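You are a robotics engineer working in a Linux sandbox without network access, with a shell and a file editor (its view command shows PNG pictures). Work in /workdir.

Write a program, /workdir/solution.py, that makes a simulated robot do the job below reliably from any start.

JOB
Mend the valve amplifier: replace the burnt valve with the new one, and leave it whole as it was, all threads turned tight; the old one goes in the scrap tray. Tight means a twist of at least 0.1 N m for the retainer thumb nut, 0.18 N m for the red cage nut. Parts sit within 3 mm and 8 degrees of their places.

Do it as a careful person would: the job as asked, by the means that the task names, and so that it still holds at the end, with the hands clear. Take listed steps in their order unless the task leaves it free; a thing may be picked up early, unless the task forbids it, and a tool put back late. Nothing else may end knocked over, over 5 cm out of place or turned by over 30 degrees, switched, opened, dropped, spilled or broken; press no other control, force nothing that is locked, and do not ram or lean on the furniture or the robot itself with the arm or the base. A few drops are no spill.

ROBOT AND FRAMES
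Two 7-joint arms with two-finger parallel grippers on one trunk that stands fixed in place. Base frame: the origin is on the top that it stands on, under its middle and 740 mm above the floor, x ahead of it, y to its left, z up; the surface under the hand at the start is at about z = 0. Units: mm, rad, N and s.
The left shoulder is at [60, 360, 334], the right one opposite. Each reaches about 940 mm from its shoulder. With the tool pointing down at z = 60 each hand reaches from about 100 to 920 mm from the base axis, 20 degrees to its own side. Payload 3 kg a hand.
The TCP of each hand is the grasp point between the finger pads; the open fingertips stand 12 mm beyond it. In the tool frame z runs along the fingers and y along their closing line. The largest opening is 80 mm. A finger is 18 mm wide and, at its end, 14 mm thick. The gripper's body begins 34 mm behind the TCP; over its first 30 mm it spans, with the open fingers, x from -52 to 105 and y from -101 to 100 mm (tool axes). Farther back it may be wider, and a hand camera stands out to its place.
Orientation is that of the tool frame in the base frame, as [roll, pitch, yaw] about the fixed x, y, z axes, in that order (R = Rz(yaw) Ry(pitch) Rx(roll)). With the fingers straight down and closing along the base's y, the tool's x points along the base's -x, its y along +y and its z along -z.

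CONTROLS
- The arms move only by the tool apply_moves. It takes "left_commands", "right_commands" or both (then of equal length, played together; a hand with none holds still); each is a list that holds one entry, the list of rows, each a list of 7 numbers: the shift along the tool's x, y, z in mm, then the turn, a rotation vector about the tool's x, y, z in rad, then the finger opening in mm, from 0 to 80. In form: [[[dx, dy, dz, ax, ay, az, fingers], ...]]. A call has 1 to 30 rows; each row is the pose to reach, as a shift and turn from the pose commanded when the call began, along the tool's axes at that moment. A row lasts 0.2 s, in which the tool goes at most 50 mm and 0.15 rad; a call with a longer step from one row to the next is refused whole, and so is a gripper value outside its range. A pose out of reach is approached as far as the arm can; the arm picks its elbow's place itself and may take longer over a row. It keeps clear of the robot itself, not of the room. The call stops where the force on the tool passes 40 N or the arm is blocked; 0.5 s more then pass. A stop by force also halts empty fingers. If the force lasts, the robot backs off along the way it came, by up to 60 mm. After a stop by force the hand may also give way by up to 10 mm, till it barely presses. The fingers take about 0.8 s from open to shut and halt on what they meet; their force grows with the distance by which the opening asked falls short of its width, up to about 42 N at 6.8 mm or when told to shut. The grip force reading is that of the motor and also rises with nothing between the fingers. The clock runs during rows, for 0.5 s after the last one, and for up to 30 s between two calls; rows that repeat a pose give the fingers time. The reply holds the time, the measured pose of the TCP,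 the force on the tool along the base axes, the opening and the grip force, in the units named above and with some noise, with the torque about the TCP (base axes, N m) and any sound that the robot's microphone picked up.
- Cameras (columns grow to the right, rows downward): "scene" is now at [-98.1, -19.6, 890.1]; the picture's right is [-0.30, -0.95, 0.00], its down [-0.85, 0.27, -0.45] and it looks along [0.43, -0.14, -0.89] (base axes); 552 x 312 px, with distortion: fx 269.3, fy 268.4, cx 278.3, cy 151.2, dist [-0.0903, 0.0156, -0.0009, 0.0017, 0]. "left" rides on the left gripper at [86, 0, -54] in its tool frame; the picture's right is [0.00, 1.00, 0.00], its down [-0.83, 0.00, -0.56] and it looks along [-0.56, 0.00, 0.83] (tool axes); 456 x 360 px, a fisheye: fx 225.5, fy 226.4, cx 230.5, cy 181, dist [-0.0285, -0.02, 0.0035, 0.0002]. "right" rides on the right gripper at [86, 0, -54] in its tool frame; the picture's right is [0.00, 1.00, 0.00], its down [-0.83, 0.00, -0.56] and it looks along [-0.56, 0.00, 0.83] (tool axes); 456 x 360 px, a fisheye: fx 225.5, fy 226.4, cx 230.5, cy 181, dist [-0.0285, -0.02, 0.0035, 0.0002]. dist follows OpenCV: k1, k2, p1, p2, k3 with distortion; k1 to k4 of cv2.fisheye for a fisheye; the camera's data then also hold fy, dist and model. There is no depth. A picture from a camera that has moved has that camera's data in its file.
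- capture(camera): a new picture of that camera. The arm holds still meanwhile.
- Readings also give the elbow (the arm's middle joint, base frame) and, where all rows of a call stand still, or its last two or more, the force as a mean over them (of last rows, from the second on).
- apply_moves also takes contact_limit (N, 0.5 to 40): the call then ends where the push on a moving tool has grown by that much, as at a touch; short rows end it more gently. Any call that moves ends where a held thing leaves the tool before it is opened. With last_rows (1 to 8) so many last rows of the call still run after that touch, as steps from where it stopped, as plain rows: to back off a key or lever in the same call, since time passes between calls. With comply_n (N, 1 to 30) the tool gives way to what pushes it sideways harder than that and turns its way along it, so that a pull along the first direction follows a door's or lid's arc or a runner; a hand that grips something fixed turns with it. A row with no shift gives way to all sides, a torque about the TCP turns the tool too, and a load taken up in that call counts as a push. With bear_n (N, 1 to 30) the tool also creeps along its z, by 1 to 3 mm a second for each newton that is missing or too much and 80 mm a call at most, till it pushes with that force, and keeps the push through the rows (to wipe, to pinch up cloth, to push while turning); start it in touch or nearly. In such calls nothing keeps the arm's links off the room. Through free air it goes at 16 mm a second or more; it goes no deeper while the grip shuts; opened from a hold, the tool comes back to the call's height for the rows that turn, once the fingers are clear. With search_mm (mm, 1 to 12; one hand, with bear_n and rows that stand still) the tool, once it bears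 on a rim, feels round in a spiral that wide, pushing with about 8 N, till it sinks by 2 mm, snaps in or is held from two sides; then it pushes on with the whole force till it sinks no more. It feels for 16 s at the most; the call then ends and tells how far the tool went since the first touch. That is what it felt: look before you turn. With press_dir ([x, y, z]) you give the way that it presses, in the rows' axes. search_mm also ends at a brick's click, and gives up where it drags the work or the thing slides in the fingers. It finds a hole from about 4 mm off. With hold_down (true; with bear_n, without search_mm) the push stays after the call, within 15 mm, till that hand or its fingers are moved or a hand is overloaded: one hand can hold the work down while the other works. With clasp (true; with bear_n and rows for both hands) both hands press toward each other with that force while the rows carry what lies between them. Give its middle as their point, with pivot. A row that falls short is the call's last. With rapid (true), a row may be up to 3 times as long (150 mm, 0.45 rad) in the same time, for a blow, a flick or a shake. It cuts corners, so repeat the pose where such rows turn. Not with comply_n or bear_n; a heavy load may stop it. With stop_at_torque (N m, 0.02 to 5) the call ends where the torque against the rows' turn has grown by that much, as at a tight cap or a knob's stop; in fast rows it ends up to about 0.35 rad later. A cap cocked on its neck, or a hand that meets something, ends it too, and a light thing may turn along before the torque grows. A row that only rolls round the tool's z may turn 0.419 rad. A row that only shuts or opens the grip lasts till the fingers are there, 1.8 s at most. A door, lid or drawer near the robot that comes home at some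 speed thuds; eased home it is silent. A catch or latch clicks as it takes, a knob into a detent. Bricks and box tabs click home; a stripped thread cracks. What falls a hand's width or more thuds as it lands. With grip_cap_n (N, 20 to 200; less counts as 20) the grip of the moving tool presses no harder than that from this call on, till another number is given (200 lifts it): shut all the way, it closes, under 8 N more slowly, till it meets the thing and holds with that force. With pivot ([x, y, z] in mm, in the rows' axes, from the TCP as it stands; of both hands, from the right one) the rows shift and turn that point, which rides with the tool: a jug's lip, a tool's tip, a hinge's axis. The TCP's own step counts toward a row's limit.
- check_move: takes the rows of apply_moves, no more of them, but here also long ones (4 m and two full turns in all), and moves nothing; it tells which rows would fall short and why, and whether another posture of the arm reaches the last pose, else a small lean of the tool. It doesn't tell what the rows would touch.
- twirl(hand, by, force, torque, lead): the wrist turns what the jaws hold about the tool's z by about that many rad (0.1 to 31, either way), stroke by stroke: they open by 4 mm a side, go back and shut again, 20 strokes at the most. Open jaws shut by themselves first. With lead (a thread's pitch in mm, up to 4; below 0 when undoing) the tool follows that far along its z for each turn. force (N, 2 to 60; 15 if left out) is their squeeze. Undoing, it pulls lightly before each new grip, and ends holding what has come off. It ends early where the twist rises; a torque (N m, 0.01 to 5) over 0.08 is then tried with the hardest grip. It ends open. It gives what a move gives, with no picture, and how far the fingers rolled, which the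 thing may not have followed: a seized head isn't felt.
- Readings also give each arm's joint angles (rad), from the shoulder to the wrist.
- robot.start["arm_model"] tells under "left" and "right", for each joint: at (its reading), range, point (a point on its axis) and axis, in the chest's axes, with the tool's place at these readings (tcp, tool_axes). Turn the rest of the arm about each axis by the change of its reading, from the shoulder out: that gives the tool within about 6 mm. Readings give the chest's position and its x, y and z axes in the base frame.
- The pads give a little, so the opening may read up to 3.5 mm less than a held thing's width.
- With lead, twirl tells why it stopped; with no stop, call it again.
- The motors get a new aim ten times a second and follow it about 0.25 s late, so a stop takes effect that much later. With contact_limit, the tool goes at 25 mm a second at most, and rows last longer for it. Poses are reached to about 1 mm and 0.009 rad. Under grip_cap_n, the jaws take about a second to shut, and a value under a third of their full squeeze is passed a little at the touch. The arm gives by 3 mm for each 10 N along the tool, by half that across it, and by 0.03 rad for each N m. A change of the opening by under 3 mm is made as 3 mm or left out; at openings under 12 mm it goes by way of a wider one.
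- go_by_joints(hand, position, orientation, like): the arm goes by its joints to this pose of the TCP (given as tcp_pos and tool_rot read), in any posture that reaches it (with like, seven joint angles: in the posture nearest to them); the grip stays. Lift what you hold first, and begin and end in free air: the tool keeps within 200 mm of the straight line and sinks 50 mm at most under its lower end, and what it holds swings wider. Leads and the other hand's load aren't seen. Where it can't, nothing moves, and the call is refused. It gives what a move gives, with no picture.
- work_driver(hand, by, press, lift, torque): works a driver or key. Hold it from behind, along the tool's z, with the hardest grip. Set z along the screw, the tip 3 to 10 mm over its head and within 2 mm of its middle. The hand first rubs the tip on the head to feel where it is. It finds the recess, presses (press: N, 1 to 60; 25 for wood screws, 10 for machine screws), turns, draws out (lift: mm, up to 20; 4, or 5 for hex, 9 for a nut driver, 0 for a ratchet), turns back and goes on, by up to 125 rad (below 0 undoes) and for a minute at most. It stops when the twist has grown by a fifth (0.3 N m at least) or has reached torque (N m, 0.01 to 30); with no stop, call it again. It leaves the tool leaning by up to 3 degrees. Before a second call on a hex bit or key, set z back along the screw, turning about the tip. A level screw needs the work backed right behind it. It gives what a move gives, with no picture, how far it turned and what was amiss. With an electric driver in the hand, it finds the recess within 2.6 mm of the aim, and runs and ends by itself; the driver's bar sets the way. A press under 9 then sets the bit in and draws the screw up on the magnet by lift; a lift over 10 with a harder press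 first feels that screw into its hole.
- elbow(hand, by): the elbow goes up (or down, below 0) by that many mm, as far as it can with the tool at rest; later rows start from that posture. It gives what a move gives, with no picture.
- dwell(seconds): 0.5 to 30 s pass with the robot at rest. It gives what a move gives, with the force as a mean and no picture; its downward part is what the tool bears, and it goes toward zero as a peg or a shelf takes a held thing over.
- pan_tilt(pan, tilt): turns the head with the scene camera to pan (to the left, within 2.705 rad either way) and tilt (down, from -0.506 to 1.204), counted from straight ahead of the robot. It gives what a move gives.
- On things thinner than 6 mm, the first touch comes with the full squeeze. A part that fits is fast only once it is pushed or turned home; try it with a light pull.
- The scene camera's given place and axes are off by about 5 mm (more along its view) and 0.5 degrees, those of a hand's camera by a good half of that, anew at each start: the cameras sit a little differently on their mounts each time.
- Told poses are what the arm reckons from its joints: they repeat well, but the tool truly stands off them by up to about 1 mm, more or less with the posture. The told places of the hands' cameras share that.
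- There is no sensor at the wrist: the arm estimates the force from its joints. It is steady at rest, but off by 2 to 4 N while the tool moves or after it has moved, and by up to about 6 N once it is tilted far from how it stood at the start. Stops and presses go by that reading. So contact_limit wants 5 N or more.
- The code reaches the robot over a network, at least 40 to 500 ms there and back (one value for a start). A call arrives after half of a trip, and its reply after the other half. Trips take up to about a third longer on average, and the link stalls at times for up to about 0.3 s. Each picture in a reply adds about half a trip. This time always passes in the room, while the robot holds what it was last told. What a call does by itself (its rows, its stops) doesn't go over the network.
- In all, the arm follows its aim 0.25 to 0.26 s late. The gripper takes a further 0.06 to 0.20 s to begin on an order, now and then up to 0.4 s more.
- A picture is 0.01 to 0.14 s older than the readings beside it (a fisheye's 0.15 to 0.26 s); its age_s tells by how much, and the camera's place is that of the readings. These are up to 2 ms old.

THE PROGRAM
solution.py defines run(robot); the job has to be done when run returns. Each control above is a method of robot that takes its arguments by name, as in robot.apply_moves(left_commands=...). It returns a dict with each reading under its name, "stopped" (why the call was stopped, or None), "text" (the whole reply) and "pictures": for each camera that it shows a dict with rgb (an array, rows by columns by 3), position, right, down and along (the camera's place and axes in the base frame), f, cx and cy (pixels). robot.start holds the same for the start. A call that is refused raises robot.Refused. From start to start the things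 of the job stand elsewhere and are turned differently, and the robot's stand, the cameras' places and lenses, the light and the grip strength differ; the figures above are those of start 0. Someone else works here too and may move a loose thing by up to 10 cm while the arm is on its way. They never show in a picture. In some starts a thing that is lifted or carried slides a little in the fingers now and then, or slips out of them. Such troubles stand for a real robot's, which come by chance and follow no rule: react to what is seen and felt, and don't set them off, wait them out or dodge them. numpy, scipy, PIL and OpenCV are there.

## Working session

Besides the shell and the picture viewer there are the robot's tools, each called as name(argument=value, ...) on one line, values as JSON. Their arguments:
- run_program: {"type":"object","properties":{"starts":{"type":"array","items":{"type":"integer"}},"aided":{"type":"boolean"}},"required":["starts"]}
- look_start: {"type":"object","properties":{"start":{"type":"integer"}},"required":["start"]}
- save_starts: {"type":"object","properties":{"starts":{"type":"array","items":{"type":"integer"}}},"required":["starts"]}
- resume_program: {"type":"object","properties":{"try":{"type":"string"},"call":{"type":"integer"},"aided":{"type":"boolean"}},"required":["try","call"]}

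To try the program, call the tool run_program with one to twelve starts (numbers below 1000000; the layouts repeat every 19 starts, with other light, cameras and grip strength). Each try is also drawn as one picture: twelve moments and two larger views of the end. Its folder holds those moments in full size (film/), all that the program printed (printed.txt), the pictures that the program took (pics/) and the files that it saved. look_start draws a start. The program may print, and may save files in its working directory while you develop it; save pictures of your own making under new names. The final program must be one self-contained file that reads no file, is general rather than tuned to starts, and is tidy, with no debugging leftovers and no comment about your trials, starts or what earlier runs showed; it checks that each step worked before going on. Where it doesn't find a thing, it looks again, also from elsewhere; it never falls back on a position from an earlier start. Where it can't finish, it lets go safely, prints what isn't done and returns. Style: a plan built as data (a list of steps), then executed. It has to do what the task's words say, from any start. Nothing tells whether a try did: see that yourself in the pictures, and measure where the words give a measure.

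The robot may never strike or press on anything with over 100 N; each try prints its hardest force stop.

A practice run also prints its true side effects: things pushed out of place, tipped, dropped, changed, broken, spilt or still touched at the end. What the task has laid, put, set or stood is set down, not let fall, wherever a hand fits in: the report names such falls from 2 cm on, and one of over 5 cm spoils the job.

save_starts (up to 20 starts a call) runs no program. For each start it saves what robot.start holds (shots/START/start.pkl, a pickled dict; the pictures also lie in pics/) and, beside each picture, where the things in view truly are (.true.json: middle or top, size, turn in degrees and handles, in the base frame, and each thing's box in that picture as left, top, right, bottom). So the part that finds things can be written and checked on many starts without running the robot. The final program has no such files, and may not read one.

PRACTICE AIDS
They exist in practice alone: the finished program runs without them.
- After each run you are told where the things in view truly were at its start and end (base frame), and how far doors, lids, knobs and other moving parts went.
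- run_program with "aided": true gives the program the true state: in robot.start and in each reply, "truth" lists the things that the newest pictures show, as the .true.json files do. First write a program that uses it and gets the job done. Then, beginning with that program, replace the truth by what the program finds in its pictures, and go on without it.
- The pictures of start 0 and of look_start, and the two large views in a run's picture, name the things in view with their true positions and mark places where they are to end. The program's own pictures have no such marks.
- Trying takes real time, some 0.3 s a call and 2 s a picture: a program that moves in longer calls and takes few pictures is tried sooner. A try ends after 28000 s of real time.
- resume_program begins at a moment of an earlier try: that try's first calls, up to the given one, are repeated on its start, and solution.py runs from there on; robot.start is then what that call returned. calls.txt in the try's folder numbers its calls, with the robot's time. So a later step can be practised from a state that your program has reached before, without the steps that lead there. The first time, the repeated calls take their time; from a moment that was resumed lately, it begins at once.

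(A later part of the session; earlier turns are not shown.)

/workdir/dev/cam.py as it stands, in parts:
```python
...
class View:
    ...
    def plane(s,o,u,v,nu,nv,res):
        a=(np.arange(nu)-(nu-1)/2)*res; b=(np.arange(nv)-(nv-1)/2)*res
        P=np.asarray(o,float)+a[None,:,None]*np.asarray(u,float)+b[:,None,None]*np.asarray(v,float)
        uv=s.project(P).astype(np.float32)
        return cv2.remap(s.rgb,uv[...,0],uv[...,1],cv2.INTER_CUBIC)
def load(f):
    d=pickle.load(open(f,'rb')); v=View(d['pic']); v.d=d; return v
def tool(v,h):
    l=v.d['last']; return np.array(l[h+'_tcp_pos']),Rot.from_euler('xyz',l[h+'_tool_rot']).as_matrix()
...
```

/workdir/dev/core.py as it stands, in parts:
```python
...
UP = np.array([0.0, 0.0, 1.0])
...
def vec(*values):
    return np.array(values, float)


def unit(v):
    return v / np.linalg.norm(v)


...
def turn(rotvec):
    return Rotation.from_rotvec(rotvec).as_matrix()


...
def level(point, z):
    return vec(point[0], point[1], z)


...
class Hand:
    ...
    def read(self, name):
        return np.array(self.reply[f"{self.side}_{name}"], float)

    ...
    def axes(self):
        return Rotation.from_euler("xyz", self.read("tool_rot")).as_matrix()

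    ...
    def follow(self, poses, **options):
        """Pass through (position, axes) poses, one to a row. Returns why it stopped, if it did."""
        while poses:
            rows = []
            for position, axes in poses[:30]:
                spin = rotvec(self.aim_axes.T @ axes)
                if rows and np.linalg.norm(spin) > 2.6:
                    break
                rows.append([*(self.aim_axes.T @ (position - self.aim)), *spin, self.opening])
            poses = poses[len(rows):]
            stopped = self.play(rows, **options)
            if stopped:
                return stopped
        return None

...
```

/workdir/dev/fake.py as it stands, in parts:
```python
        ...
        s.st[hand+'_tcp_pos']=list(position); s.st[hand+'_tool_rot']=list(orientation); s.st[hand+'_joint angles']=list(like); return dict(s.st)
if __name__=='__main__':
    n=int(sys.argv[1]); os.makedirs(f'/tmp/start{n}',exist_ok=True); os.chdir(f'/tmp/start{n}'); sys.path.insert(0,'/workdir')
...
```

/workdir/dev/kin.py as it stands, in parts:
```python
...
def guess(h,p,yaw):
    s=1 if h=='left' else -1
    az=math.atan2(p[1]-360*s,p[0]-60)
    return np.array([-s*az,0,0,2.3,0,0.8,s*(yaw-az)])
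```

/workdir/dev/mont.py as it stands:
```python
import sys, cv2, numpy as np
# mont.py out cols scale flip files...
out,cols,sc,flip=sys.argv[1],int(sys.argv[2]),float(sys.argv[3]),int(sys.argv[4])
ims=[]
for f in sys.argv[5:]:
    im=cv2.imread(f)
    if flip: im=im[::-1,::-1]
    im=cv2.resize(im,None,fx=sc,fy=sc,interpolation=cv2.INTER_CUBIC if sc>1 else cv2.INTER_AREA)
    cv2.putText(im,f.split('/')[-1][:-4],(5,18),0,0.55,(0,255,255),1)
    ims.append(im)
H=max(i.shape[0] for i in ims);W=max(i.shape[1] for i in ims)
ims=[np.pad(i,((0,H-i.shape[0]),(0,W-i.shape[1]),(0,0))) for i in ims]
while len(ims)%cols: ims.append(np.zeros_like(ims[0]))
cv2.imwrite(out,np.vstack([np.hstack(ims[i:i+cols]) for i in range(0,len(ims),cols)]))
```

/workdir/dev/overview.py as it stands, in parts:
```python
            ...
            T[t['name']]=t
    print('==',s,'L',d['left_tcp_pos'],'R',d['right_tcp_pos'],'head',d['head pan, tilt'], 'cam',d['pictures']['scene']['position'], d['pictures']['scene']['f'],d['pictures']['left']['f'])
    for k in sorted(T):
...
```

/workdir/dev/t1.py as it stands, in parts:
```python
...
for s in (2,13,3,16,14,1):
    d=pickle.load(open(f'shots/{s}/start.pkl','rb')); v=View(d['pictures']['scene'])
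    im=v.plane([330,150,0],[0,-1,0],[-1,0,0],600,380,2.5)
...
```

View /workdir/dev/m1.png

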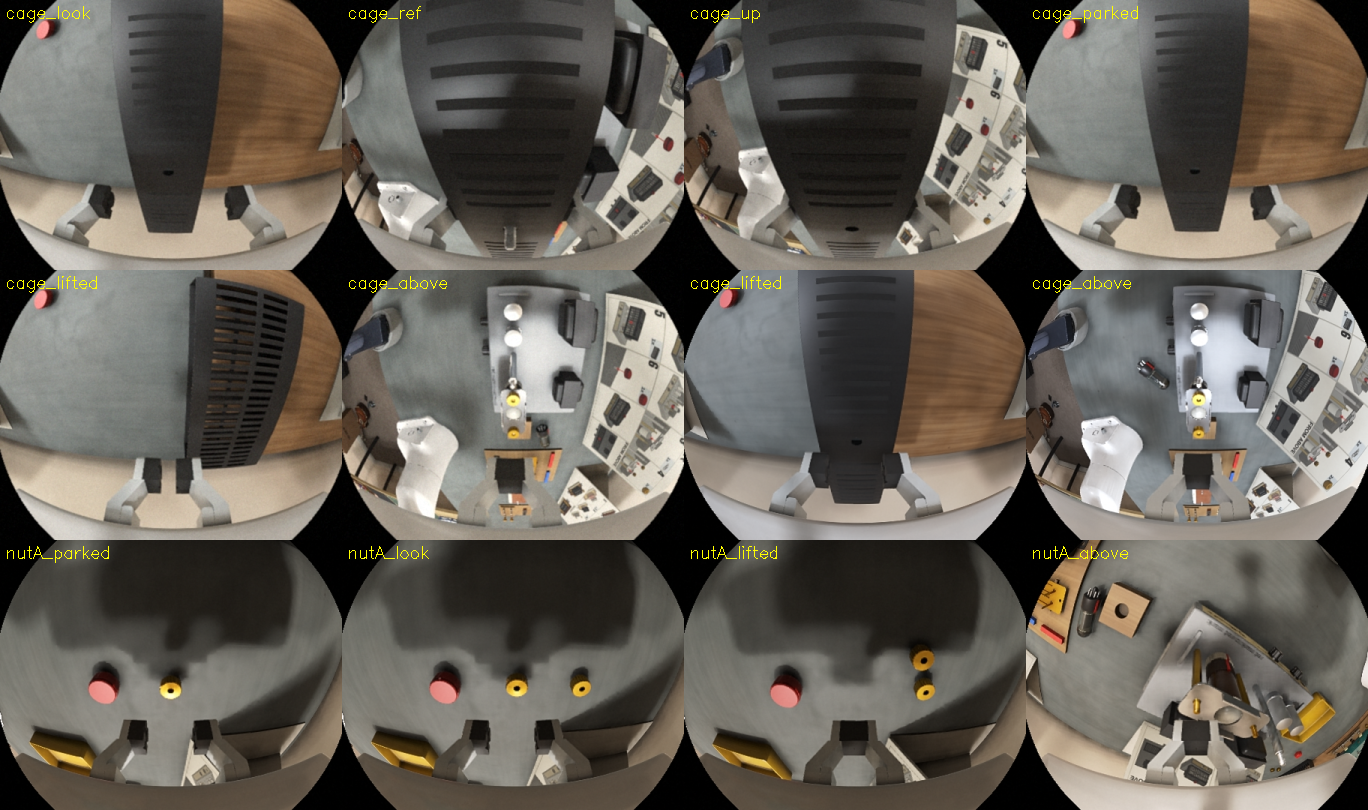

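```bash
cd /workdir; python3 - <<'E'
import pickle
for s in (0,3,2):
  for n in ('cage_look','cage_lifted'):
    d=pickle.load(open(f'runs/011_start{s}/{n}.pkl','rb')); l=d['last']
    print(s,n,l['t'],l['left_tcp_pos'],l['left_grip_width'],l['left_force'],l['stopped'],l.get('heard'),[(t['name'],t['centre'],t.get('tilt')) for t in d['truth'] if 'cage' in t['name']])
E
grep -n "" runs/011_start0/calls.txt | awk '$2>838 && $2<846'; ls runs/011_start0/film | head -20
```

```text
0 cage_look 828.7 [573.6, 474.5, 139.2] 75.2 [0.7, 1.7, 1.5] None None [('valve cage', [574.0, 473.0, 55.0], 0), ('red cage nut', [444.0, 312.0, 9.0], 0)]
0 cage_lifted 842.9 [574.7, 474.3, 134.1] 29.7 [0.4, 2.2, 0.3] stopped in row 3 (left hand): the held thing left the tool; the commanded pose is now the measured one None [('valve cage', [574.0, 548.0, 27.0], 90), ('red cage nut', [444.0, 312.0, 9.0], 0)]
3 cage_look 762.9 [576.3, 473.6, 140.5] 75.1 [-0.1, 0.6, -0.6] None None [('valve cage', [573.0, 474.0, 55.0], 0), ('red cage nut', [444.0, 311.0, 9.0], 0)]
3 cage_lifted 776.9 [574.4, 473.6, 135.2] 43.9 [-0.3, 0.9, -1.2] stopped in row 3 (left hand): the held thing left the tool; the commanded pose is now the measured one None [('valve cage', [572.0, 474.0, 55.0], 0), ('red cage nut', [444.0, 311.0, 9.0], 0)]
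2 cage_look 772.2 [574.8, 573.6, 140.2] 74.5 [1.6, 1.3, 0.1] None None [('valve cage', [576.0, 573.0, 55.0], 0), ('red cage nut', [444.0, 412.0, 9.0], 0)]
2 cage_lifted 784.0 [574.0, 573.4, 135.0] 54.0 [0.8, 0.5, -4.0] None None [('valve cage', [574.0, 573.0, 95.0], 0), ('red cage nut', [444.0, 412.0, 9.0], 0)]
436:436 838.2 s apply_moves
437:437 839.2 s apply_moves
438:438 841.1 s apply_moves
439:439 842.9 s apply_moves
440:440 843.2 s capture
00_0s.png
01_36s.png
02_85s.png
03_116s.png
04_169s.png
05_246s.png
06_343s.png
07_471s.png
08_656s.png
09_770s.png
10_899s.png
11_1006s.png
```

```bash
cd /workdir; python3 - <<'E'
import pickle,glob,numpy as np,math
from scipy.spatial.transform import Rotation as Rot
seq=[('red cage nut',['red_free','red_up','red_over','red_parked','red_look','red_lifted','red_above']),('valve cage',['cage_ref','cage_up','cage_over','cage_parked','cage_look','cage_lifted','cage_above','cage_near']),
('thumb',['nutA_free','nutA_up','nutA_over','nutA_parked','nutA_look','nutA_lifted','nutA_above']),('thumb',['nutB_free','nutB_up','nutB_over','nutB_parked','nutB_look','nutB_lifted','nutB_above']),('valve retainer',['ret_ref','ret_up','ret_over','ret_parked','ret_look','ret_lifted','ret_above']),('burnt',['old_ref','old_up','socket','old_above'])]
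for s in range(6):
  print('==',s)
  for nm,names in seq:
    out=[]
    for n in names:
      d=pickle.load(open(f'runs/011_start{s}/{n}.pkl','rb')); l=d['last']; p=np.array(l['left_tcp_pos']); R=Rot.from_euler('xyz',l['left_tool_rot']).as_matrix()
      c=[t for t in d['truth'] if nm in t['name']]
      if not c: out.append('-'); continue
      t=min(c,key=lambda t:np.linalg.norm(np.array(t['centre'])-p)); o=R.T@(np.array(t['centre'])-p)
      if n.endswith(('parked','look')): o[2]-=45
      out.append('%.0f,%.0f,%.0f'%tuple(o+0.0)+('/%d'%t['tilt'] if t['tilt'] else ''))
    print(names[0][:4].ljust(5),' | '.join(out).replace('-0,','0,'))
E
```

```text
== 0
red_  0,-1,6 | 0,0,6 | 0,0,5 | -1,1,5 | 0,-1,5 | -1,1,5 | -1,-1,6
cage  0,0,40 | 0,0,40 | 1,-1,40 | -1,0,41 | -1,-1,39 | 0,74,107/90 | 636,270,258/90 | 637,269,157/90
nutA  0,-1,11 | 0,0,12 | 0,0,12 | 0,0,11 | -1,0,11 | 0,0,12 | 0,0,11
nutB  1,-1,11 | 1,-1,11 | 1,1,11 | 0,0,11 | 0,-3,11 | 0,1,10 | 1,0,11
ret_  0,0,9 | 1,0,8 | 0,0,8 | 0,3,8 | -2,4,7 | 0,0,9 | 0,-1,9
old_  0,0,26 | -1,0,27 | 0,0,27 | 0,0,27
== 1
red_  -1,0,5 | -1,0,5 | -1,-1,5 | -1,0,4 | -2,-1,5 | -1,0,6 | -1,0,6
cage  0,0,40 | 0,1,41 | 0,0,41 | 0,0,41 | 1,0,41 | -1,-1,41 | -2,0,41 | -1,-1,41
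nutA  0,0,10 | 0,-1,10 | -1,0,10 | 1,0,10 | 0,-1,9 | -1,-1,10 | -1,0,10
nutB  0,0,9 | -1,0,10 | -1,-1,10 | -1,0,10 | -1,-1,10 | -2,-1,10 | -2,1,10
ret_  0,0,8 | 1,0,9 | 0,-2,10/1 | 0,0,9 | 0,-1,9 | 1,-1,8 | 0,0,9
old_  0,0,26 | 0,0,26 | 0,0,26 | 1,0,26
== 2
red_  0,-1,6 | 0,-1,7 | 0,1,7 | 0,-1,6 | 0,0,5 | 0,1,6 | 1,0,6
cage  0,1,40 | 0,0,40 | 0,0,41 | -1,-1,40 | -2,-1,40 | 0,0,40 | -1,0,40 | -1,0,40
nutA  0,0,11 | 0,0,10 | -1,0,11 | -1,0,10 | 32,51,10 | 31,51,50 | -487,277,163
nutB  0,0,9 | 1,-1,10 | 1,0,9 | 0,0,9 | 0,0,8 | 1,0,9 | 0,-1,10
ret_  0,0,8 | 0,1,8 | 0,1,8 | 1,1,8 | 0,1,7 | 1,1,8 | 1,0,9
old_  1,-1,26 | 2,0,27 | 2,0,26 | 1,-1,26
== 3
red_  -1,0,5 | -1,0,6 | -1,0,6 | -1,0,5 | -1,-1,6 | 0,0,6 | -1,0,7
cage  1,0,40 | 0,0,40 | 1,0,40 | 1,0,39 | 3,0,40 | 2,0,80 | 563,268,230 | 565,268,128
nutA  0,0,11 | 0,0,11 | 1,0,11 | 0,0,11 | 1,0,11 | 0,-1,12 | 0,0,12
nutB  0,0,10 | 0,1,10 | 0,-1,10 | 0,0,9 | 0,0,9 | 0,0,10 | 0,0,10
ret_  0,0,9 | 0,0,9 | 1,0,9 | 1,1,8 | 0,0,9 | 0,0,8 | 0,0,8
old_  0,0,26 | 0,1,26 | 0,0,26 | 0,0,26
== 4
red_  0,0,6 | 0,0,6 | -1,0,6 | 0,-1,5 | 0,0,4 | -1,-1,6 | -1,0,6
cage  0,0,39 | 0,0,39 | 0,0,39 | 0,-1,39 | -1,0,38 | 1,0,40 | 0,-1,40 | 1,0,40
nutA  1,0,11 | 1,1,11 | 1,0,11 | 1,1,10 | 1,0,10 | 1,0,11 | 1,0,11
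nutB  0,0,11 | 0,0,11 | -1,-1,10 | 0,0,9 | -2,2,9 | 0,0,11 | 0,0,10
ret_  0,0,9 | 0,0,9 | -1,0,9 | 0,-1,8 | 0,-1,8 | 0,0,8 | -1,0,8
old_  0,0,26 | 0,-1,27 | 1,0,27 | 0,0,27
== 5
red_  0,0,5 | 1,1,5 | 0,-1,5/1 | 0,-2,4 | 0,-1,5 | 0,-1,5 | 0,1,5
cage  0,0,40 | 0,0,41 | 0,-1,40 | 0,0,40 | 2,1,43 | 0,-1,41 | 0,-1,41 | 0,-1,41
nutA  -1,1,11 | 0,1,11 | -1,-1,10 | -1,0,9 | -1,-1,9 | -1,-2,10 | 0,1,11
nutB  1,0,10 | 1,0,10 | -1,-1,10 | 0,-1,9 | 1,-4,10 | 0,0,9 | 2,0,10
ret_  0,0,8/1 | 0,0,9/1 | -2,-1,8/1 | -1,-1,9 | -1,-2,10 | -1,-1,8 | -1,0,9
old_  1,0,26 | 1,0,26 | 1,0,26 | 0,-1,26
```

```bash
cd /workdir; python3 dev/mont.py dev/m1.png 4 0.8 0 runs/011_start1/{s0,cal0,cal1,cal2}.png runs/011_start4/{s0,cal0,cal3,cal4}.png runs/011_start5/{in0,in1,socket,ret_look}.png runs/011_start3/{in0,in1,socket,ret_look}.png
```

```text
(no output)
```

View /workdir/dev/m1.png

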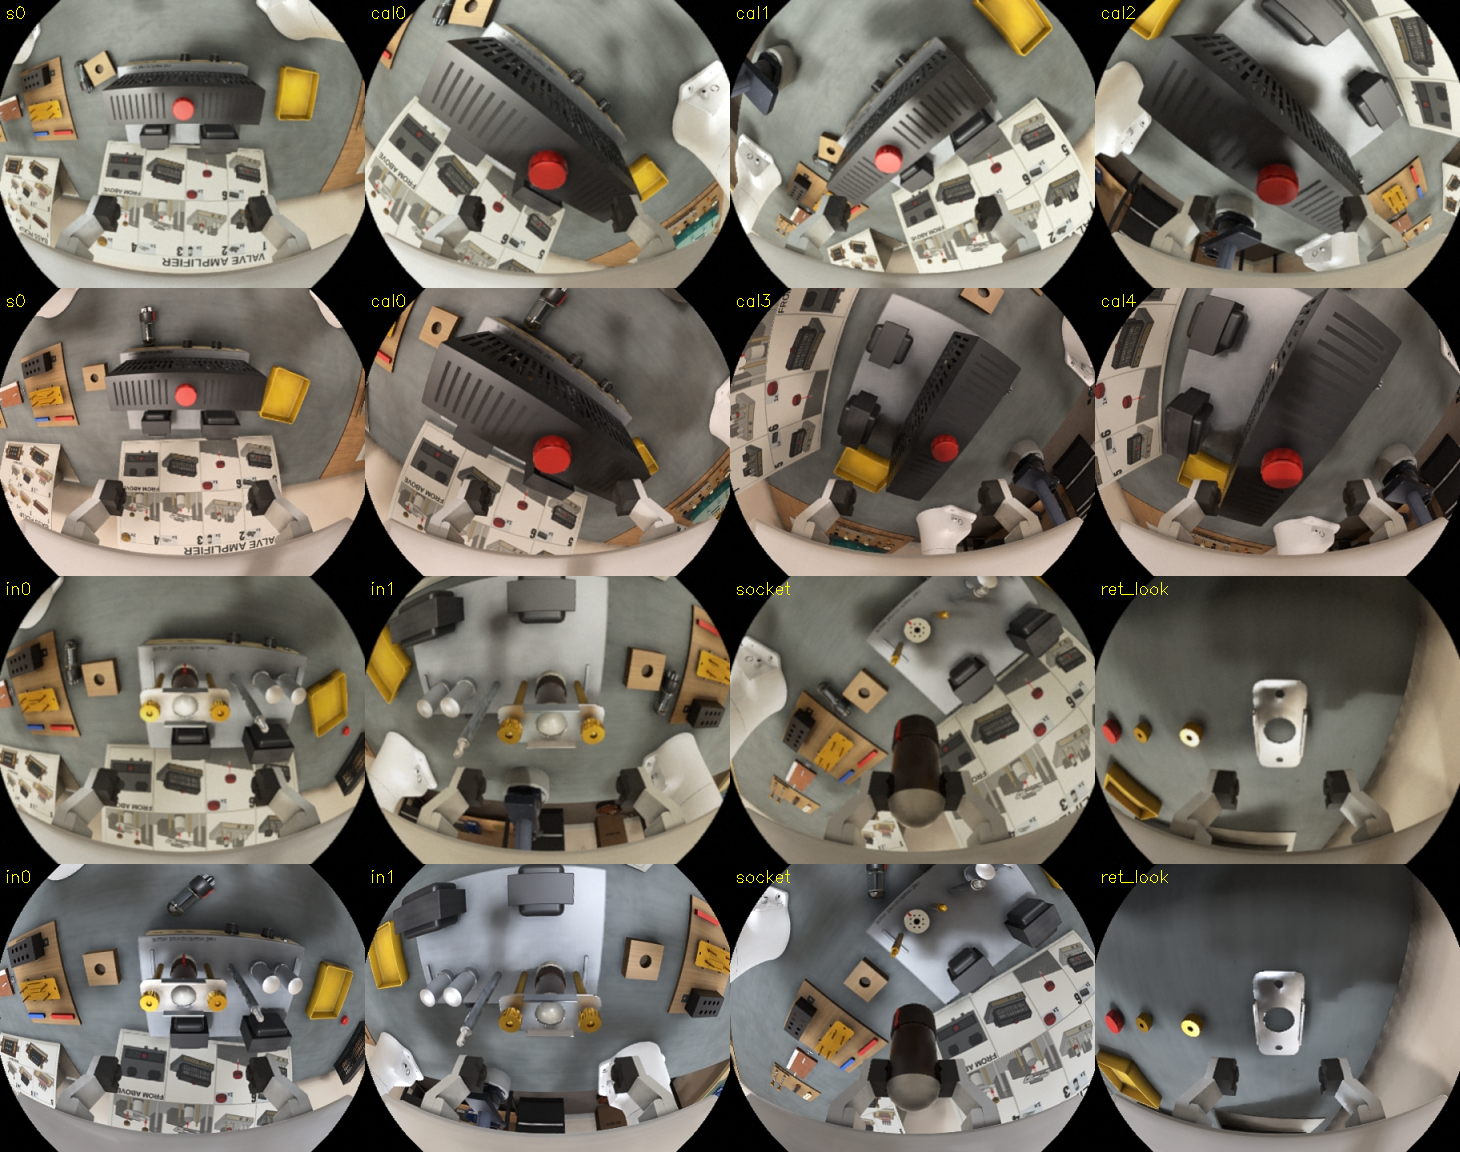

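```bash
cd /workdir; cat > dev/t2.py <<'E'
import sys; sys.path.insert(0,'dev')
from cam import *
rows=[]
for s in (0,1,3,4,5):
    r=[]
    for n,nm,dz,w in (('s0','red cage',8,50),('cal0','red cage',8,50),('cal1','red cage',8,50),('cal2','red cage',8,50),('red_look','red cage',8,50),('in0','thumb',6.5,40),('in1','thumb',6.5,40),('nutB_look','thumb',6.5,40),('nutA_look','thumb',6.5,40)):
        v=load(f'runs/011_start{s}/{n}.pkl'); p,_=tool(v,'left')
        t=min([t for t in v.d['truth'] if nm in t['name']],key=lambda t:np.linalg.norm(np.array(t['centre'])-p-[0,-5,0]))
        r.append(v.plane(np.array(t['centre'])+[0,0,dz],[1,0,0],[0,1,0],160,160,w/160))
    rows.append(np.hstack(r))
cv2.imwrite('dev/m1.png',np.vstack(rows)[:,:,::-1])
import json
for t in json.load(open('shots/2/pics/000_scene.true.json'))['things']: print(t['name'],t.get('size'),t['centre'] if 'centre' in t else '')
E
python3 dev/t2.py
```

```text
valve cage [224.0, 54.0, 109.0] [304.0, 12.0, 107.0]
new valve [32.0, 32.0, 85.0] [345.0, -251.0, 15.0]
red cage nut [28.0, 28.0, 17.0] [304.0, 12.0, 170.0]
burnt valve [32.0, 32.0, 85.0] [304.0, -53.0, 96.0]
scrap [104.0, 124.0] 
leaflet [420.0, 193.0, 265.0] [618.0, 119.0, 133.0]
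red bar magnet [74.0, 11.0, 10.0] [421.0, -333.0, 13.0]
valve amplifier [250.0, 175.0, 174.0] [349.0, 10.0, 87.0]
scrap tray [110.0, 130.0, 30.0] [317.0, 248.0, 15.0]
valve holding block [60.0, 60.0, 21.0] [316.0, -195.0, 11.0]
brass base plate [144.0, 50.0, 32.0] [348.0, -385.0, 31.0]
blue bar magnet [74.0, 11.0, 10.0] [421.0, -437.0, 13.0]
cover board [190.0, 240.0, 15.0] [331.0, -385.0, 8.0]
```

View /workdir/dev/m1.png

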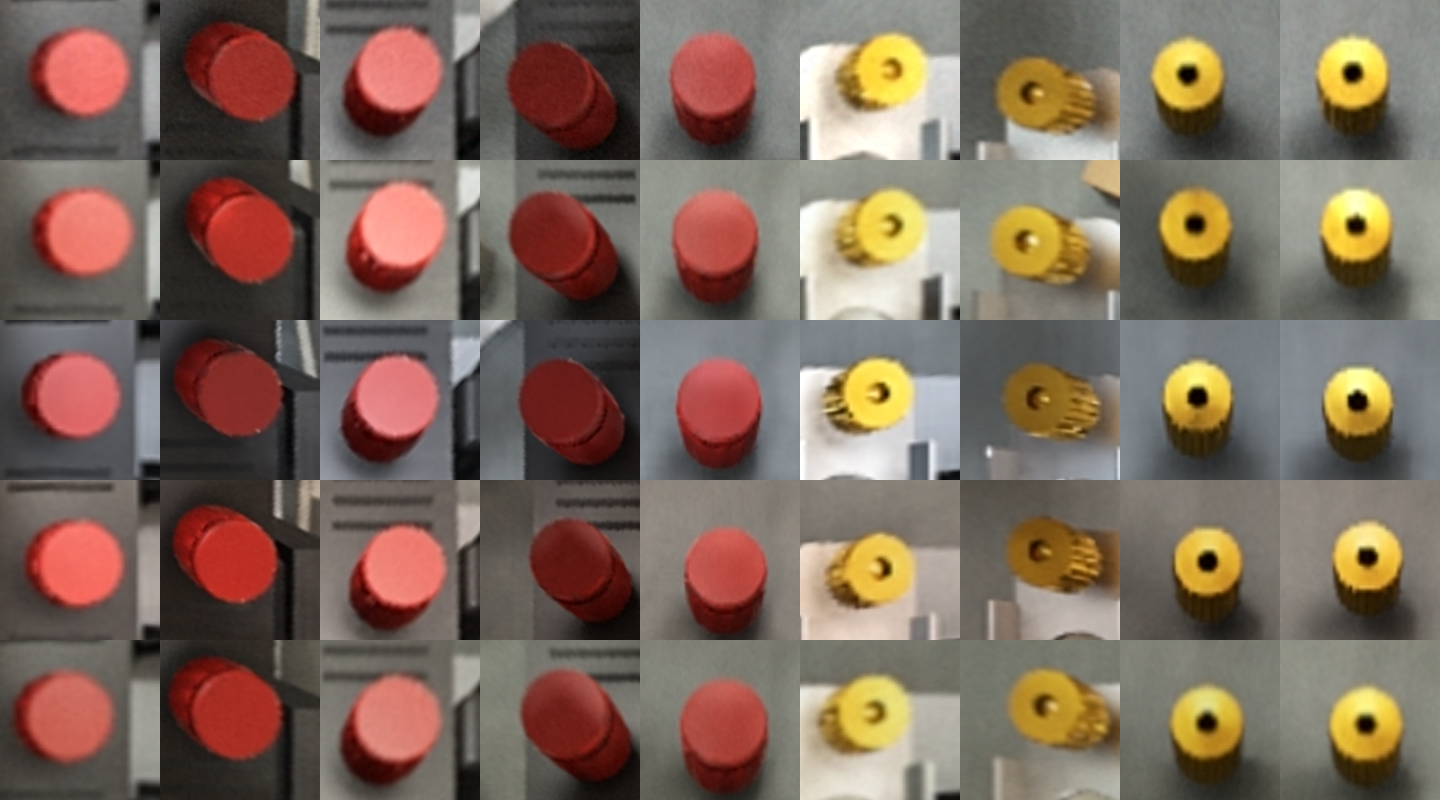

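```bash
cd /workdir; cat > dev/vis.py <<'E'


# ---------------------------------------------------------------- pictures

class View:
    """A picture with its camera. The mount is a small shift and turn of the camera in its own axes."""

    def __init__(self, picture, mount=np.zeros(6)):
        self.picture = picture
        self.rgb = picture["rgb"].astype(np.float32)
        told = np.array([picture["right"], picture["down"], picture["along"]], float).T
        told = Rotation.from_matrix(told).as_matrix()
        self.eye = np.array(picture["position"], float) + told @ mount[:3]
        self.axes = told @ turn(mount[3:])
        self.focal = vec(picture["f"], picture["fy"])
        self.centre = vec(picture["cx"], picture["cy"])

    def project(self, points):
        """Pixels of points; those outside the lens's field get a pixel outside the picture."""
        seen = (np.asarray(points, float) - self.eye) @ self.axes
        k = self.picture["dist"]
        off_axis = np.hypot(seen[..., 0], seen[..., 1]) + 1e-9
        angle = np.arctan2(off_axis, seen[..., 2])
        if self.picture["model"] == "fisheye":
            bent = angle * np.polyval([k[3], k[2], k[1], k[0], 1], angle ** 2)
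        else:
            bent = np.tan(angle) * np.polyval([k[4], k[1], k[0], 1], np.tan(angle) ** 2)
        pixels = seen[..., :2] * (bent / off_axis)[..., None] * self.focal + self.centre
        return np.where((angle < 1.0)[..., None], pixels, -100.0)

    def sample(self, points):
        """Colours at a grid of points, black where they are out of sight."""
        pixels = self.project(points).astype(np.float32)
        return np.clip(cv2.remap(self.rgb, pixels[..., 0], pixels[..., 1], cv2.INTER_CUBIC), 0, 255)


class Chart:
    """A view laid flat on the level plane through a point: rows run along y, columns along x."""

    def __init__(self, view, middle, reach, cell):
        self.middle, self.cell, self.half = np.array(middle, float), cell, round(reach / cell)
        steps = np.arange(-self.half, self.half + 1) * cell
        self.points = self.middle + np.stack([*np.meshgrid(steps, steps), np.zeros((steps.size,) * 2)], -1)
        self.rgb = view.sample(self.points)

    def point(self, column, row):
        return self.middle + vec(column - self.half, row - self.half, 0) * self.cell

    def lookup(self, layer, points):
        cells = ((points - self.middle)[..., :2] / self.cell + self.half).astype(np.float32)
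        cells = cells.reshape(1, -1, 2) if cells.ndim < 3 else cells
        values = cv2.remap(layer, cells[..., 0], cells[..., 1], cv2.INTER_LINEAR, borderMode=cv2.BORDER_REPLICATE)
        return values.reshape(points.shape[:-1])


def redness(rgb):
    red, green, blue = np.moveaxis(rgb, -1, 0)
    return (red - green - 1.5 * np.abs(green - blue)) / (red + 25)


def yellowness(rgb):
    red, green, blue = np.moveaxis(rgb, -1, 0)
    return (np.minimum(red, 1.35 * green) - blue) / (red + 25)


def blur(image, sigma):
    return cv2.GaussianBlur(image, (0, 0), sigma)


def edge_field(rgb, sigma):
    """Edges as doubled-angle vectors, whose length levels off at 1 for a clear edge."""
    smooth = blur(np.log(rgb + 30), sigma)
    gx, gy = (cv2.Sobel(smooth, cv2.CV_32F, *order) * sigma / 8 for order in ((1, 0), (0, 1)))
    strength = (gx * gx + gy * gy).sum(-1)
    field = np.stack([(gx * gx - gy * gy).sum(-1), (2 * gx * gy).sum(-1)], -1)
    return field / (np.sqrt(strength + 1e-9) * (np.sqrt(strength) + 0.08))[..., None]


def circle(radius, x=0.0, y=0.0):
    """An outline: rows of x, y and the direction across the edge, about a millimetre apart."""
    angles = np.linspace(0, 2 * math.pi, max(24, round(6 * radius)), endpoint=False)
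    return np.column_stack([x + radius * np.cos(angles), y + radius * np.sin(angles), angles])


def rectangle(length, width, corner=0.0):
    sides = []
    for sign in (-1, 1):
        sides += [(x, sign * width / 2, math.pi / 2) for x in np.arange(corner, length - corner) - length / 2 + 0.5]
        sides += [(sign * length / 2, y, 0.0) for y in np.arange(corner, width - corner) - width / 2 + 0.5]
    return np.array(sides)
E
cat > dev/t3.py <<'E'
import sys,pickle
exec(open('dev/core.py').read()); exec(open('dev/vis.py').read())
def ld(f):
    d=pickle.load(open(f,'rb')); return d
def coarse(view,guess,tint,radius,level):
    ch=Chart(view,guess,35,0.5); m=(blur(tint(ch.rgb),1.0)>level).astype(np.uint8)
    n,lab,st,cen=cv2.connectedComponentsWithStats(m)
    k=1+np.argmax(st[1:,4]); P=ch.points[lab==k]; away=unit(level_(guess-view.eye))
    side=np.cross(UP,away); far=np.percentile(P@away,99.5); 
    c=away*(far-radius)+side*np.mean(P@side); return vec(c[0],c[1],guess[2])
level_=lambda p:level(p,0)
def arc(view,c,tint,radius,span,free=False):
    for _ in range(2):
        away=math.atan2(*(c-view.eye)[1::-1]); a=away+np.linspace(-span,span,48); r=np.linspace(radius-3.5,radius+3.5,36)
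        D=np.stack([np.cos(a),np.sin(a),0*a],-1); rgb=view.sample(c+D[:,None]*r[None,:,None])
        ins=rgb[:,:6].mean(1); out=rgb[:,-6:].mean(1)
        f=tint(rgb); fi=f[:,:6].mean(1); fo=f[:,-6:].mean(1)
        t=np.clip((f-fo[:,None])/(fi-fo)[:,None],0,1); e=r[0]+t.mean(1)*7
        P=c+D*e[:,None]
        s=least_squares(lambda x:np.linalg.norm(P[:,:2]-x[:2],axis=1)-(x[2] if free else radius),[*c[:2],radius],loss='soft_l1',f_scale=0.15)
        c=vec(*s.x[:2],c[2])
    return c,np.median(np.linalg.norm(P[:,:2]-c[:2],axis=1))
def tens(view,c,radius):
    ch=Chart(view,c,radius+5,0.2); F=edge_field(ch.rgb,2.0); o=circle(radius)
    def sc(x):
        P=np.column_stack([o[:,0]+x[0],o[:,1]+x[1],0*o[:,0]])+c
        return -np.mean(ch.lookup(F[...,0].copy(),P)*np.cos(2*o[:,2])+ch.lookup(F[...,1].copy(),P)*np.sin(2*o[:,2]))
    g=np.arange(-1.5,1.51,0.1); S=np.array([[sc((x,y)) for x in g] for y in g]); i,j=np.unravel_index(S.argmin(),S.shape)
    return c+vec(g[j],g[i],0),-S.min()
lin=lambda rgb: rgb[...,0]-rgb[...,1]/2-rgb[...,2]/2
liny=lambda rgb: rgb[...,0]/2+rgb[...,1]/2-rgb[...,2]
def calib(pics,N,meth,Z):
    mount=np.zeros(6); c=level(N,Z)
    for it in range(2):
        obs=[]
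        for p in pics:
            v=View(p,mount); q=coarse(v,c,redness,13.5,0.15); q,r=meth(v,q); obs.append((v.project(q),np.linalg.norm(q-v.eye),r))
        def res(x):
            out=[x[:3]/2.5*0.15,x[3:6]/0.006*0.15]
            for p,(uv,d,_) in zip(pics,obs): out.append((View(p,x[:6]).project(vec(x[6],x[7],Z))-uv)*d/225)
            return np.concatenate(out)
        s=least_squares(res,[*mount,*c[:2]],x_scale=[1,1,1,.003,.003,.003,1,1]); mount=s.x[:6]; c=vec(*s.x[6:],Z)
    return mount,c,s.fun[6:],[o[2] for o in obs]
if __name__=='__main__':
  for name,meth in (('arc',lambda v,q:arc(v,q,lin,13.5,1.6)),('arcfree',lambda v,q:arc(v,q,lin,13.5,1.6,True)),('tens',lambda v,q:tens(v,arc(v,q,lin,13.5,1.6)[0],13.3))):
    print(name)
    for s in range(6):
        ds=[ld(f'runs/011_start{s}/{n}.pkl') for n in ('s0','cal0','cal1','cal2','cal3','cal4')]
        N=np.array([t for t in ds[1]['truth'] if t['name']=='red cage nut'][0]['centre'])
        m,c,r,rr=calib([d['pic'] for d in ds],N,meth,178.0)
        print(s,np.round(m[:3],1),np.round(np.degrees(m[3:]),2),'N err',np.round(c[:2]-N[:2],2),'rms %.2f'%np.sqrt((r**2).mean()),np.round(rr,2))
E
time python3 dev/t3.py
```

```text
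arc
0 [ 3. -1.  1.] [0.02 0.01 0.26] N err [0.55 0.88] rms 0.09 [13.46 13.34 13.44 13.3  13.49 13.41]
1 [ 0.6 -0.   1.2] [ 0.59  0.34 -0.17] N err [ 0.19 -0.88] rms 0.14 [13.49 13.37 13.57 13.29 13.37 13.38]
2 [ 0.9  1.6 -4.5] [-0.11  0.46 -0.04] N err [1.05 0.69] rms 0.12 [13.52 13.47 13.53 13.48 13.46 13.46]
3 [0.6 1.  1. ] [-0.01  0.06 -0.17] N err [ 0.15 -0.77] rms 0.08 [13.45 13.42 13.45 13.29 13.45 13.39]
4 [-1.8  0.2 -2.4] [-0.24  0.04  0.31] N err [ 0.61 -0.28] rms 0.16 [13.5  13.44 13.51 13.39 13.44 13.43]
5 [-1.4  1.6  5.9] [-0.22  0.26 -0.13] N err [ 0.52 -1.59] rms 0.09 [13.5  13.42 13.54 13.32 13.47 13.42]
arcfree
0 [ 3.1 -1.9  1.2] [-0.18 -0.03  0.25] N err [0.58 0.79] rms 0.09 [13.39 12.97 13.18 12.77 13.37 13.08]
1 [ 0.3 -1.   1.5] [ 0.38  0.4  -0.47] N err [ 0.12 -0.86] rms 0.20 [13.48 12.82 13.79 12.76 12.86 13.05]
2 [ 0.7  1.1 -3.9] [-0.26  0.53 -0.18] N err [1.07 0.76] rms 0.11 [13.6  12.96 13.6  13.07 13.18 13.11]
3 [0.6 0.3 1. ] [-0.14  0.05 -0.27] N err [ 0.05 -0.81] rms 0.04 [13.38 13.04 13.3  12.72 13.07 13.13]
4 [-2.1 -0.  -1.7] [-0.26  0.11  0.17] N err [ 0.6  -0.24] rms 0.19 [13.46 12.95 13.44 12.99 12.97 13.02]
5 [-1.7  0.3  6.2] [-0.59  0.34 -0.24] N err [ 0.55 -1.58] rms 0.12 [13.66 12.9  13.66 12.85 13.4  13.18]
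tens
0 [ 2.8 -0.7  1.4] [0.23 0.06 0.18] N err [0.69 0.9 ] rms 0.16 [0.57 0.6  0.58 0.56 0.53 0.62]
1 [ 1.7 -0.7  0.2] [ 0.52 -0.06  0.25] N err [ 0.2  -0.83] rms 0.16 [0.53 0.64 0.56 0.64 0.55 0.65]
2 [ 1.6  1.2 -5. ] [-0.14  0.3   0.61] N err [0.99 0.86] rms 0.13 [0.54 0.65 0.58 0.64 0.6  0.72]
3 [1.2 1.1 0.9] [ 0.2  -0.25  0.2 ] N err [ 0.26 -0.83] rms 0.14 [0.58 0.59 0.62 0.57 0.53 0.62]
4 [-1.  -0.2 -3.2] [-0.26 -0.28  0.74] N err [ 0.69 -0.2 ] rms 0.21 [0.57 0.67 0.6  0.58 0.57 0.68]
5 [-0.7  2.   6.4] [ 0.04 -0.05  0.08] N err [ 0.5  -1.58] rms 0.09 [0.53 0.64 0.58 0.58 0.51 0.65]
real	0m9.633s
user	0m9.397s
sys	0m0.237s
```

```bash
cd /workdir; cat > dev/t4.py <<'E'
exec(open('dev/t3.py').read().split("if __name__")[0])
M={}
for s in range(6):
    ds=[ld(f'runs/011_start{s}/{n}.pkl') for n in ('s0','cal0','cal1','cal2','cal3','cal4')]
    N=np.array([t for t in ds[1]['truth'] if t['name']=='red cage nut'][0]['centre'])
    m,c,r,rr=calib([d['pic'] for d in ds],N,lambda v,q:arc(v,q,lin,13.45,1.6),178.0); M[s]=m
    out=[]
    for dy in (-34,-96):
      for n in ('in0','in1'):
        v=View(ld(f'runs/011_start{s}/{n}.pkl')['pic'],m); g=level(c+[0,dy,0],149)
        q,r=arc(v,g,liny,8.6,1.6); q2,sc=tens(v,q,8.5); out.append('%5.1f %5.1f|%5.1f %5.1f'%(*(q-g)[:2],*(q2-g)[:2]))
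    print(s,'   '.join(out))
    out=[]
    for n,z,rad_,f in (('red',17.3,13.45,lin),('nutA',13,8.6,liny),('nutB',13,8.6,liny)):
        d=ld(f'runs/011_start{s}/{n}_parked.pkl'); v=View(d['pic'],m); g=level(d['last']['left_tcp_pos'],z)
        q,r=arc(v,g,f,rad_,1.6); out.append('%5.1f %5.1f r%.2f'%(*(q-g)[:2],r))
    print('   parked','   '.join(out))
pickle.dump(M,open('dev/mounts011.pkl','wb'))
E
python3 dev/t4.py
```

```text
0   0.8  -0.1|  0.7  -0.6    -0.1  -0.4|  0.3   0.0     0.5   0.1|  0.8  -0.1    -0.6  -0.1| -0.8  -0.7
   parked   1.2   0.1 r13.34     1.0  -1.3 r8.60     0.7  -0.9 r8.58
1  -0.2  -0.8| -0.9  -1.5    -0.8   0.1| -0.6   0.1     0.1  -0.7|  0.6  -0.6    -0.7   0.5| -1.0   0.2
   parked  -0.0  -0.2 r13.32     0.2  -1.1 r8.54     0.8  -2.6 r8.53
2   0.1   0.1|  0.4   0.4    -0.8   0.4| -1.1   0.5     0.5  -0.2|  0.7  -0.4    -0.2   0.1| -0.6  -0.1
   parked   0.3   0.8 r13.40     1.0  -1.7 r8.59     1.5  -0.0 r8.54
3   0.3  -0.3| -0.2  -0.8    -1.1  -0.2| -1.6  -0.1     0.4  -0.1|  0.6  -0.3    -1.1  -0.0| -1.7  -0.5
   parked   0.2  -1.1 r13.32    -0.0  -1.4 r8.55     0.7  -1.7 r8.61
4   0.3   0.3|  0.7   0.2    -1.1  -0.1| -1.0   0.2    -0.1   0.4|  0.1   0.3    -1.5  -0.7| -2.1  -0.5
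   parked  -0.2   0.8 r13.36     0.4  -0.2 r8.61    -0.0   0.5 r8.54
5   0.1   0.0|  0.5   0.4    -0.5   0.5| -1.1   0.4     0.7  -0.2|  0.7  -0.3    -0.5   0.2| -0.8   0.3
   parked  -0.9   0.3 r13.39     0.2  -1.7 r8.55     0.2  -1.1 r8.54
```

```bash
cd /workdir; cat > dev/t5.py <<'E'
exec(open('dev/core.py').read()); exec(open('dev/vis.py').read())
import pickle,json
ims=[]
for s in range(19):
    st=pickle.load(open(f'shots/{s}/start.pkl','rb')); T=json.load(open(f'shots/{s}/pics/000_scene.true.json'))['things']
    N=np.array([t for t in T if t['name']=='red cage nut'][0]['centre'])
    print(s,N[:2],st['head pan, tilt'],st['left_tcp_pos'],st['right_tcp_pos'],[(np.array(t['centre'])[:2]-N[:2],t['yaw']) for t in T if t['name']=='leaflet'][:1])
    if s in (1,2,8,11,13,16):
        ch=Chart(View(st['pictures']['scene']),vec(N[0]+100,N[1]+200,0),600,2.4); im=ch.rgb.astype(np.uint8).transpose(1,0,2)[::-1,::-1].copy()
        im=im[70:430]
        for k in range(-4,9):
            u=int(250-(k*100-200)/2.4); cv2.line(im,(u,0),(u,8),(0,255,0),1); cv2.putText(im,str(k),(u,20),0,0.4,(0,255,0),1)
            w=int(250-(k*100-100)/2.4)-70; cv2.line(im,(0,w),(8,w),(0,255,0),1); cv2.putText(im,str(k),(10,w),0,0.4,(0,255,0),1)
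        ims.append(im)
cv2.imwrite('dev/m1.png',np.vstack([np.hstack(ims[:3]),np.hstack(ims[3:])])[:,:,::-1])
E
python3 dev/t5.py
```

```text
0 [304. -88.] [-0.305, 1.098] [566.3, 52.6, 348.9] [425.0, -338.1, 435.5] [(array([295., -66.]), -87.0)]
1 [254. 112.] [0.297, 1.176] [476.6, 472.3, 394.1] [614.8, -31.0, 407.6] [(array([263.,   1.]), -94.0)]
2 [304.  12.] [-0.204, 1.155] [524.3, 194.0, 343.9] [476.6, -207.0, 375.5] [(array([314., 107.]), -91.0)]
3 [304. -88.] [0.133, 1.168] [654.2, 42.3, 335.3] [469.4, -342.2, 339.9] [(array([282.,  -9.]), -99.0)]
4 [304. -38.] [0.028, 1.15] [657.5, 215.1, 395.4] [567.2, -396.5, 395.1] [(array([286.,  41.]), -87.0)]
5 [254.  12.] [0.058, 1.108] [518.2, 182.4, 387.5] [544.7, -302.9, 432.8] [(array([261., -25.]), -90.0)]
6 [304. -38.] [0.009, 1.093] [604.0, 59.8, 333.2] [593.8, -339.4, 370.2] [(array([276., -70.]), -86.0)]
7 [254. -38.] [0.093, 1.061] [483.2, 44.9, 417.7] [433.3, -354.5, 345.8] [(array([307.,  40.]), -93.0)]
8 [304.  62.] [0.033, 1.133] [535.5, 233.9, 426.3] [550.1, -214.5, 374.6] [(array([309., -44.]), -89.0)]
9 [304.  12.] [-0.122, 1.091] [628.3, 164.6, 373.0] [554.4, -233.0, 364.0] [(array([275., -53.]), -97.0)]
10 [304.  12.] [0.002, 1.122] [587.3, 229.3, 406.9] [498.2, -193.1, 357.5] [(array([277., -43.]), -95.0)]
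11 [254. -38.] [-0.197, 1.143] [475.5, 96.8, 350.7] [487.5, -347.2, 430.4] [(array([295.,  65.]), -86.0)]
12 [304.  12.] [0.532, 1.134] [638.8, 282.3, 378.8] [582.4, -231.2, 434.4] [(array([286., -58.]), -84.0)]
13 [254. 112.] [0.389, 1.107] [434.1, 512.4, 386.7] [484.5, -6.9, 398.4] [(array([298., 111.]), -91.0)]
14 [254. -38.] [0.564, 1.201] [478.9, 78.7, 418.4] [485.0, -248.3, 420.6] [(array([280., -93.]), -91.0)]
15 [304.  12.] [-0.054, 1.119] [578.9, 191.2, 345.4] [527.2, -268.1, 386.9] [(array([276., -61.]), -92.0)]
16 [254.  62.] [0.208, 1.147] [416.2, 300.9, 347.4] [631.6, -163.5, 357.5] [(array([269., -91.]), -93.0)]
17 [304. -88.] [-0.054, 1.105] [514.7, -12.0, 403.0] [430.7, -357.7, 335.7] [(array([271.,  57.]), -86.0)]
18 [254. -38.] [-0.127, 1.166] [518.9, 77.3, 331.0] [551.3, -406.6, 358.2] [(array([251.,  50.]), -90.0)]
```

View /workdir/dev/m1.png

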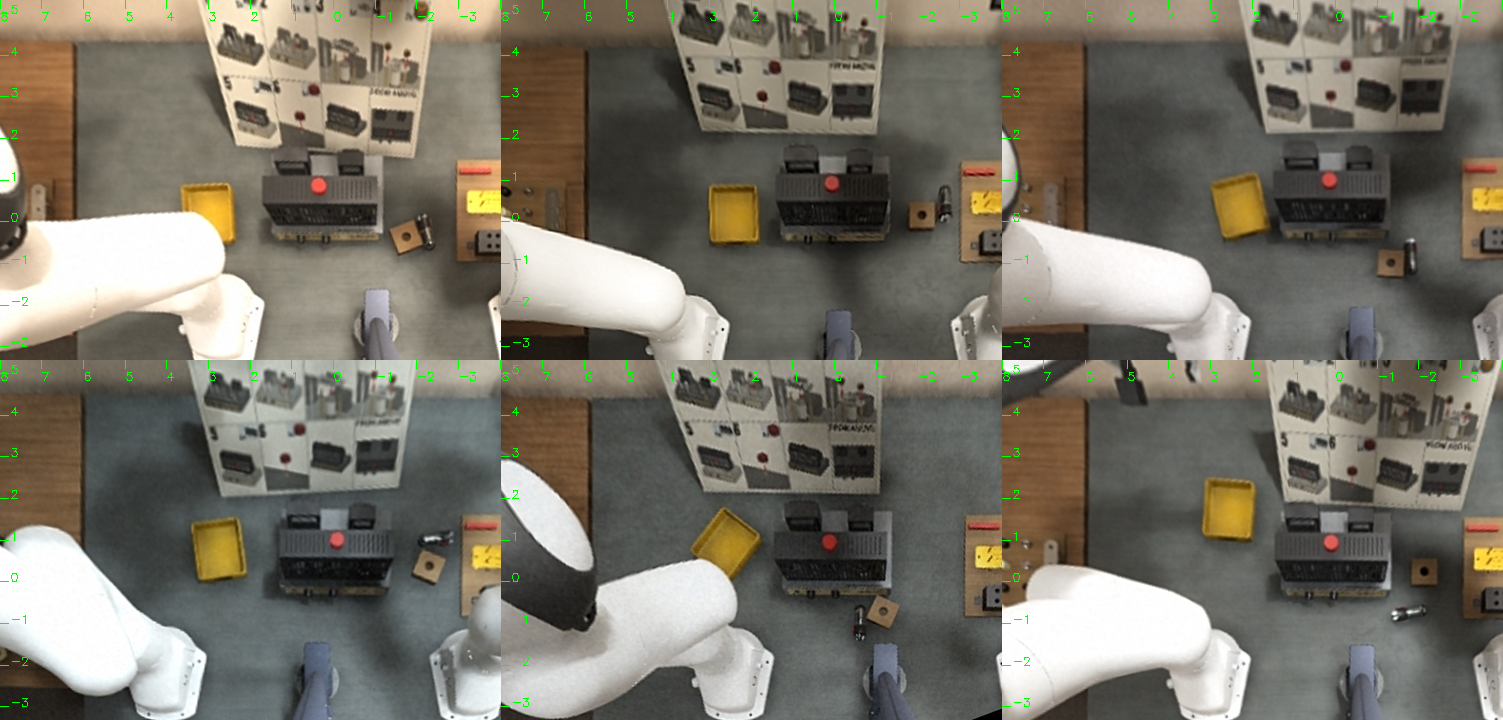

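```bash
cd /workdir; cat > dev/t6.py <<'E'
exec(open('dev/t3.py').read().split("if __name__")[0])
M=pickle.load(open('dev/mounts011.pkl','rb'))
rows=[]
for s in (0,1,4,5):
    r=[]
    for n,nm,z,w in (('ret_look','valve retainer',2,55),('ret_parked','valve retainer',2,55),('nutB_look','valve retainer',2,55),('ret_done','valve retainer',136,55),('s0','valve cage',161,140),('cage_look','valve cage',109,140)):
        d=ld(f'runs/011_start{s}/{n}.pkl'); v=View(d['pic'],M[s])
        t=[t for t in d['truth'] if nm in t['name']]
        c=level(t[0]['centre'],z) if t else level(d['last']['left_tcp_pos'],z)
        if n=='nutB_look': d=ld(f'runs/011_start{s}/socket.pkl'); v=View(d['pic'],M[s]); c=level([t for t in d['truth'] if 'burnt' in t['name']][0]['centre'],54)-[40,-45,0]
        r.append(Chart(v,c,w,w/120).rgb.astype(np.uint8))
    rows.append(np.hstack(r))
cv2.imwrite('dev/m1.png',np.vstack(rows)[:,:,::-1])
E
python3 dev/t6.py
```

```text
(no output)
```

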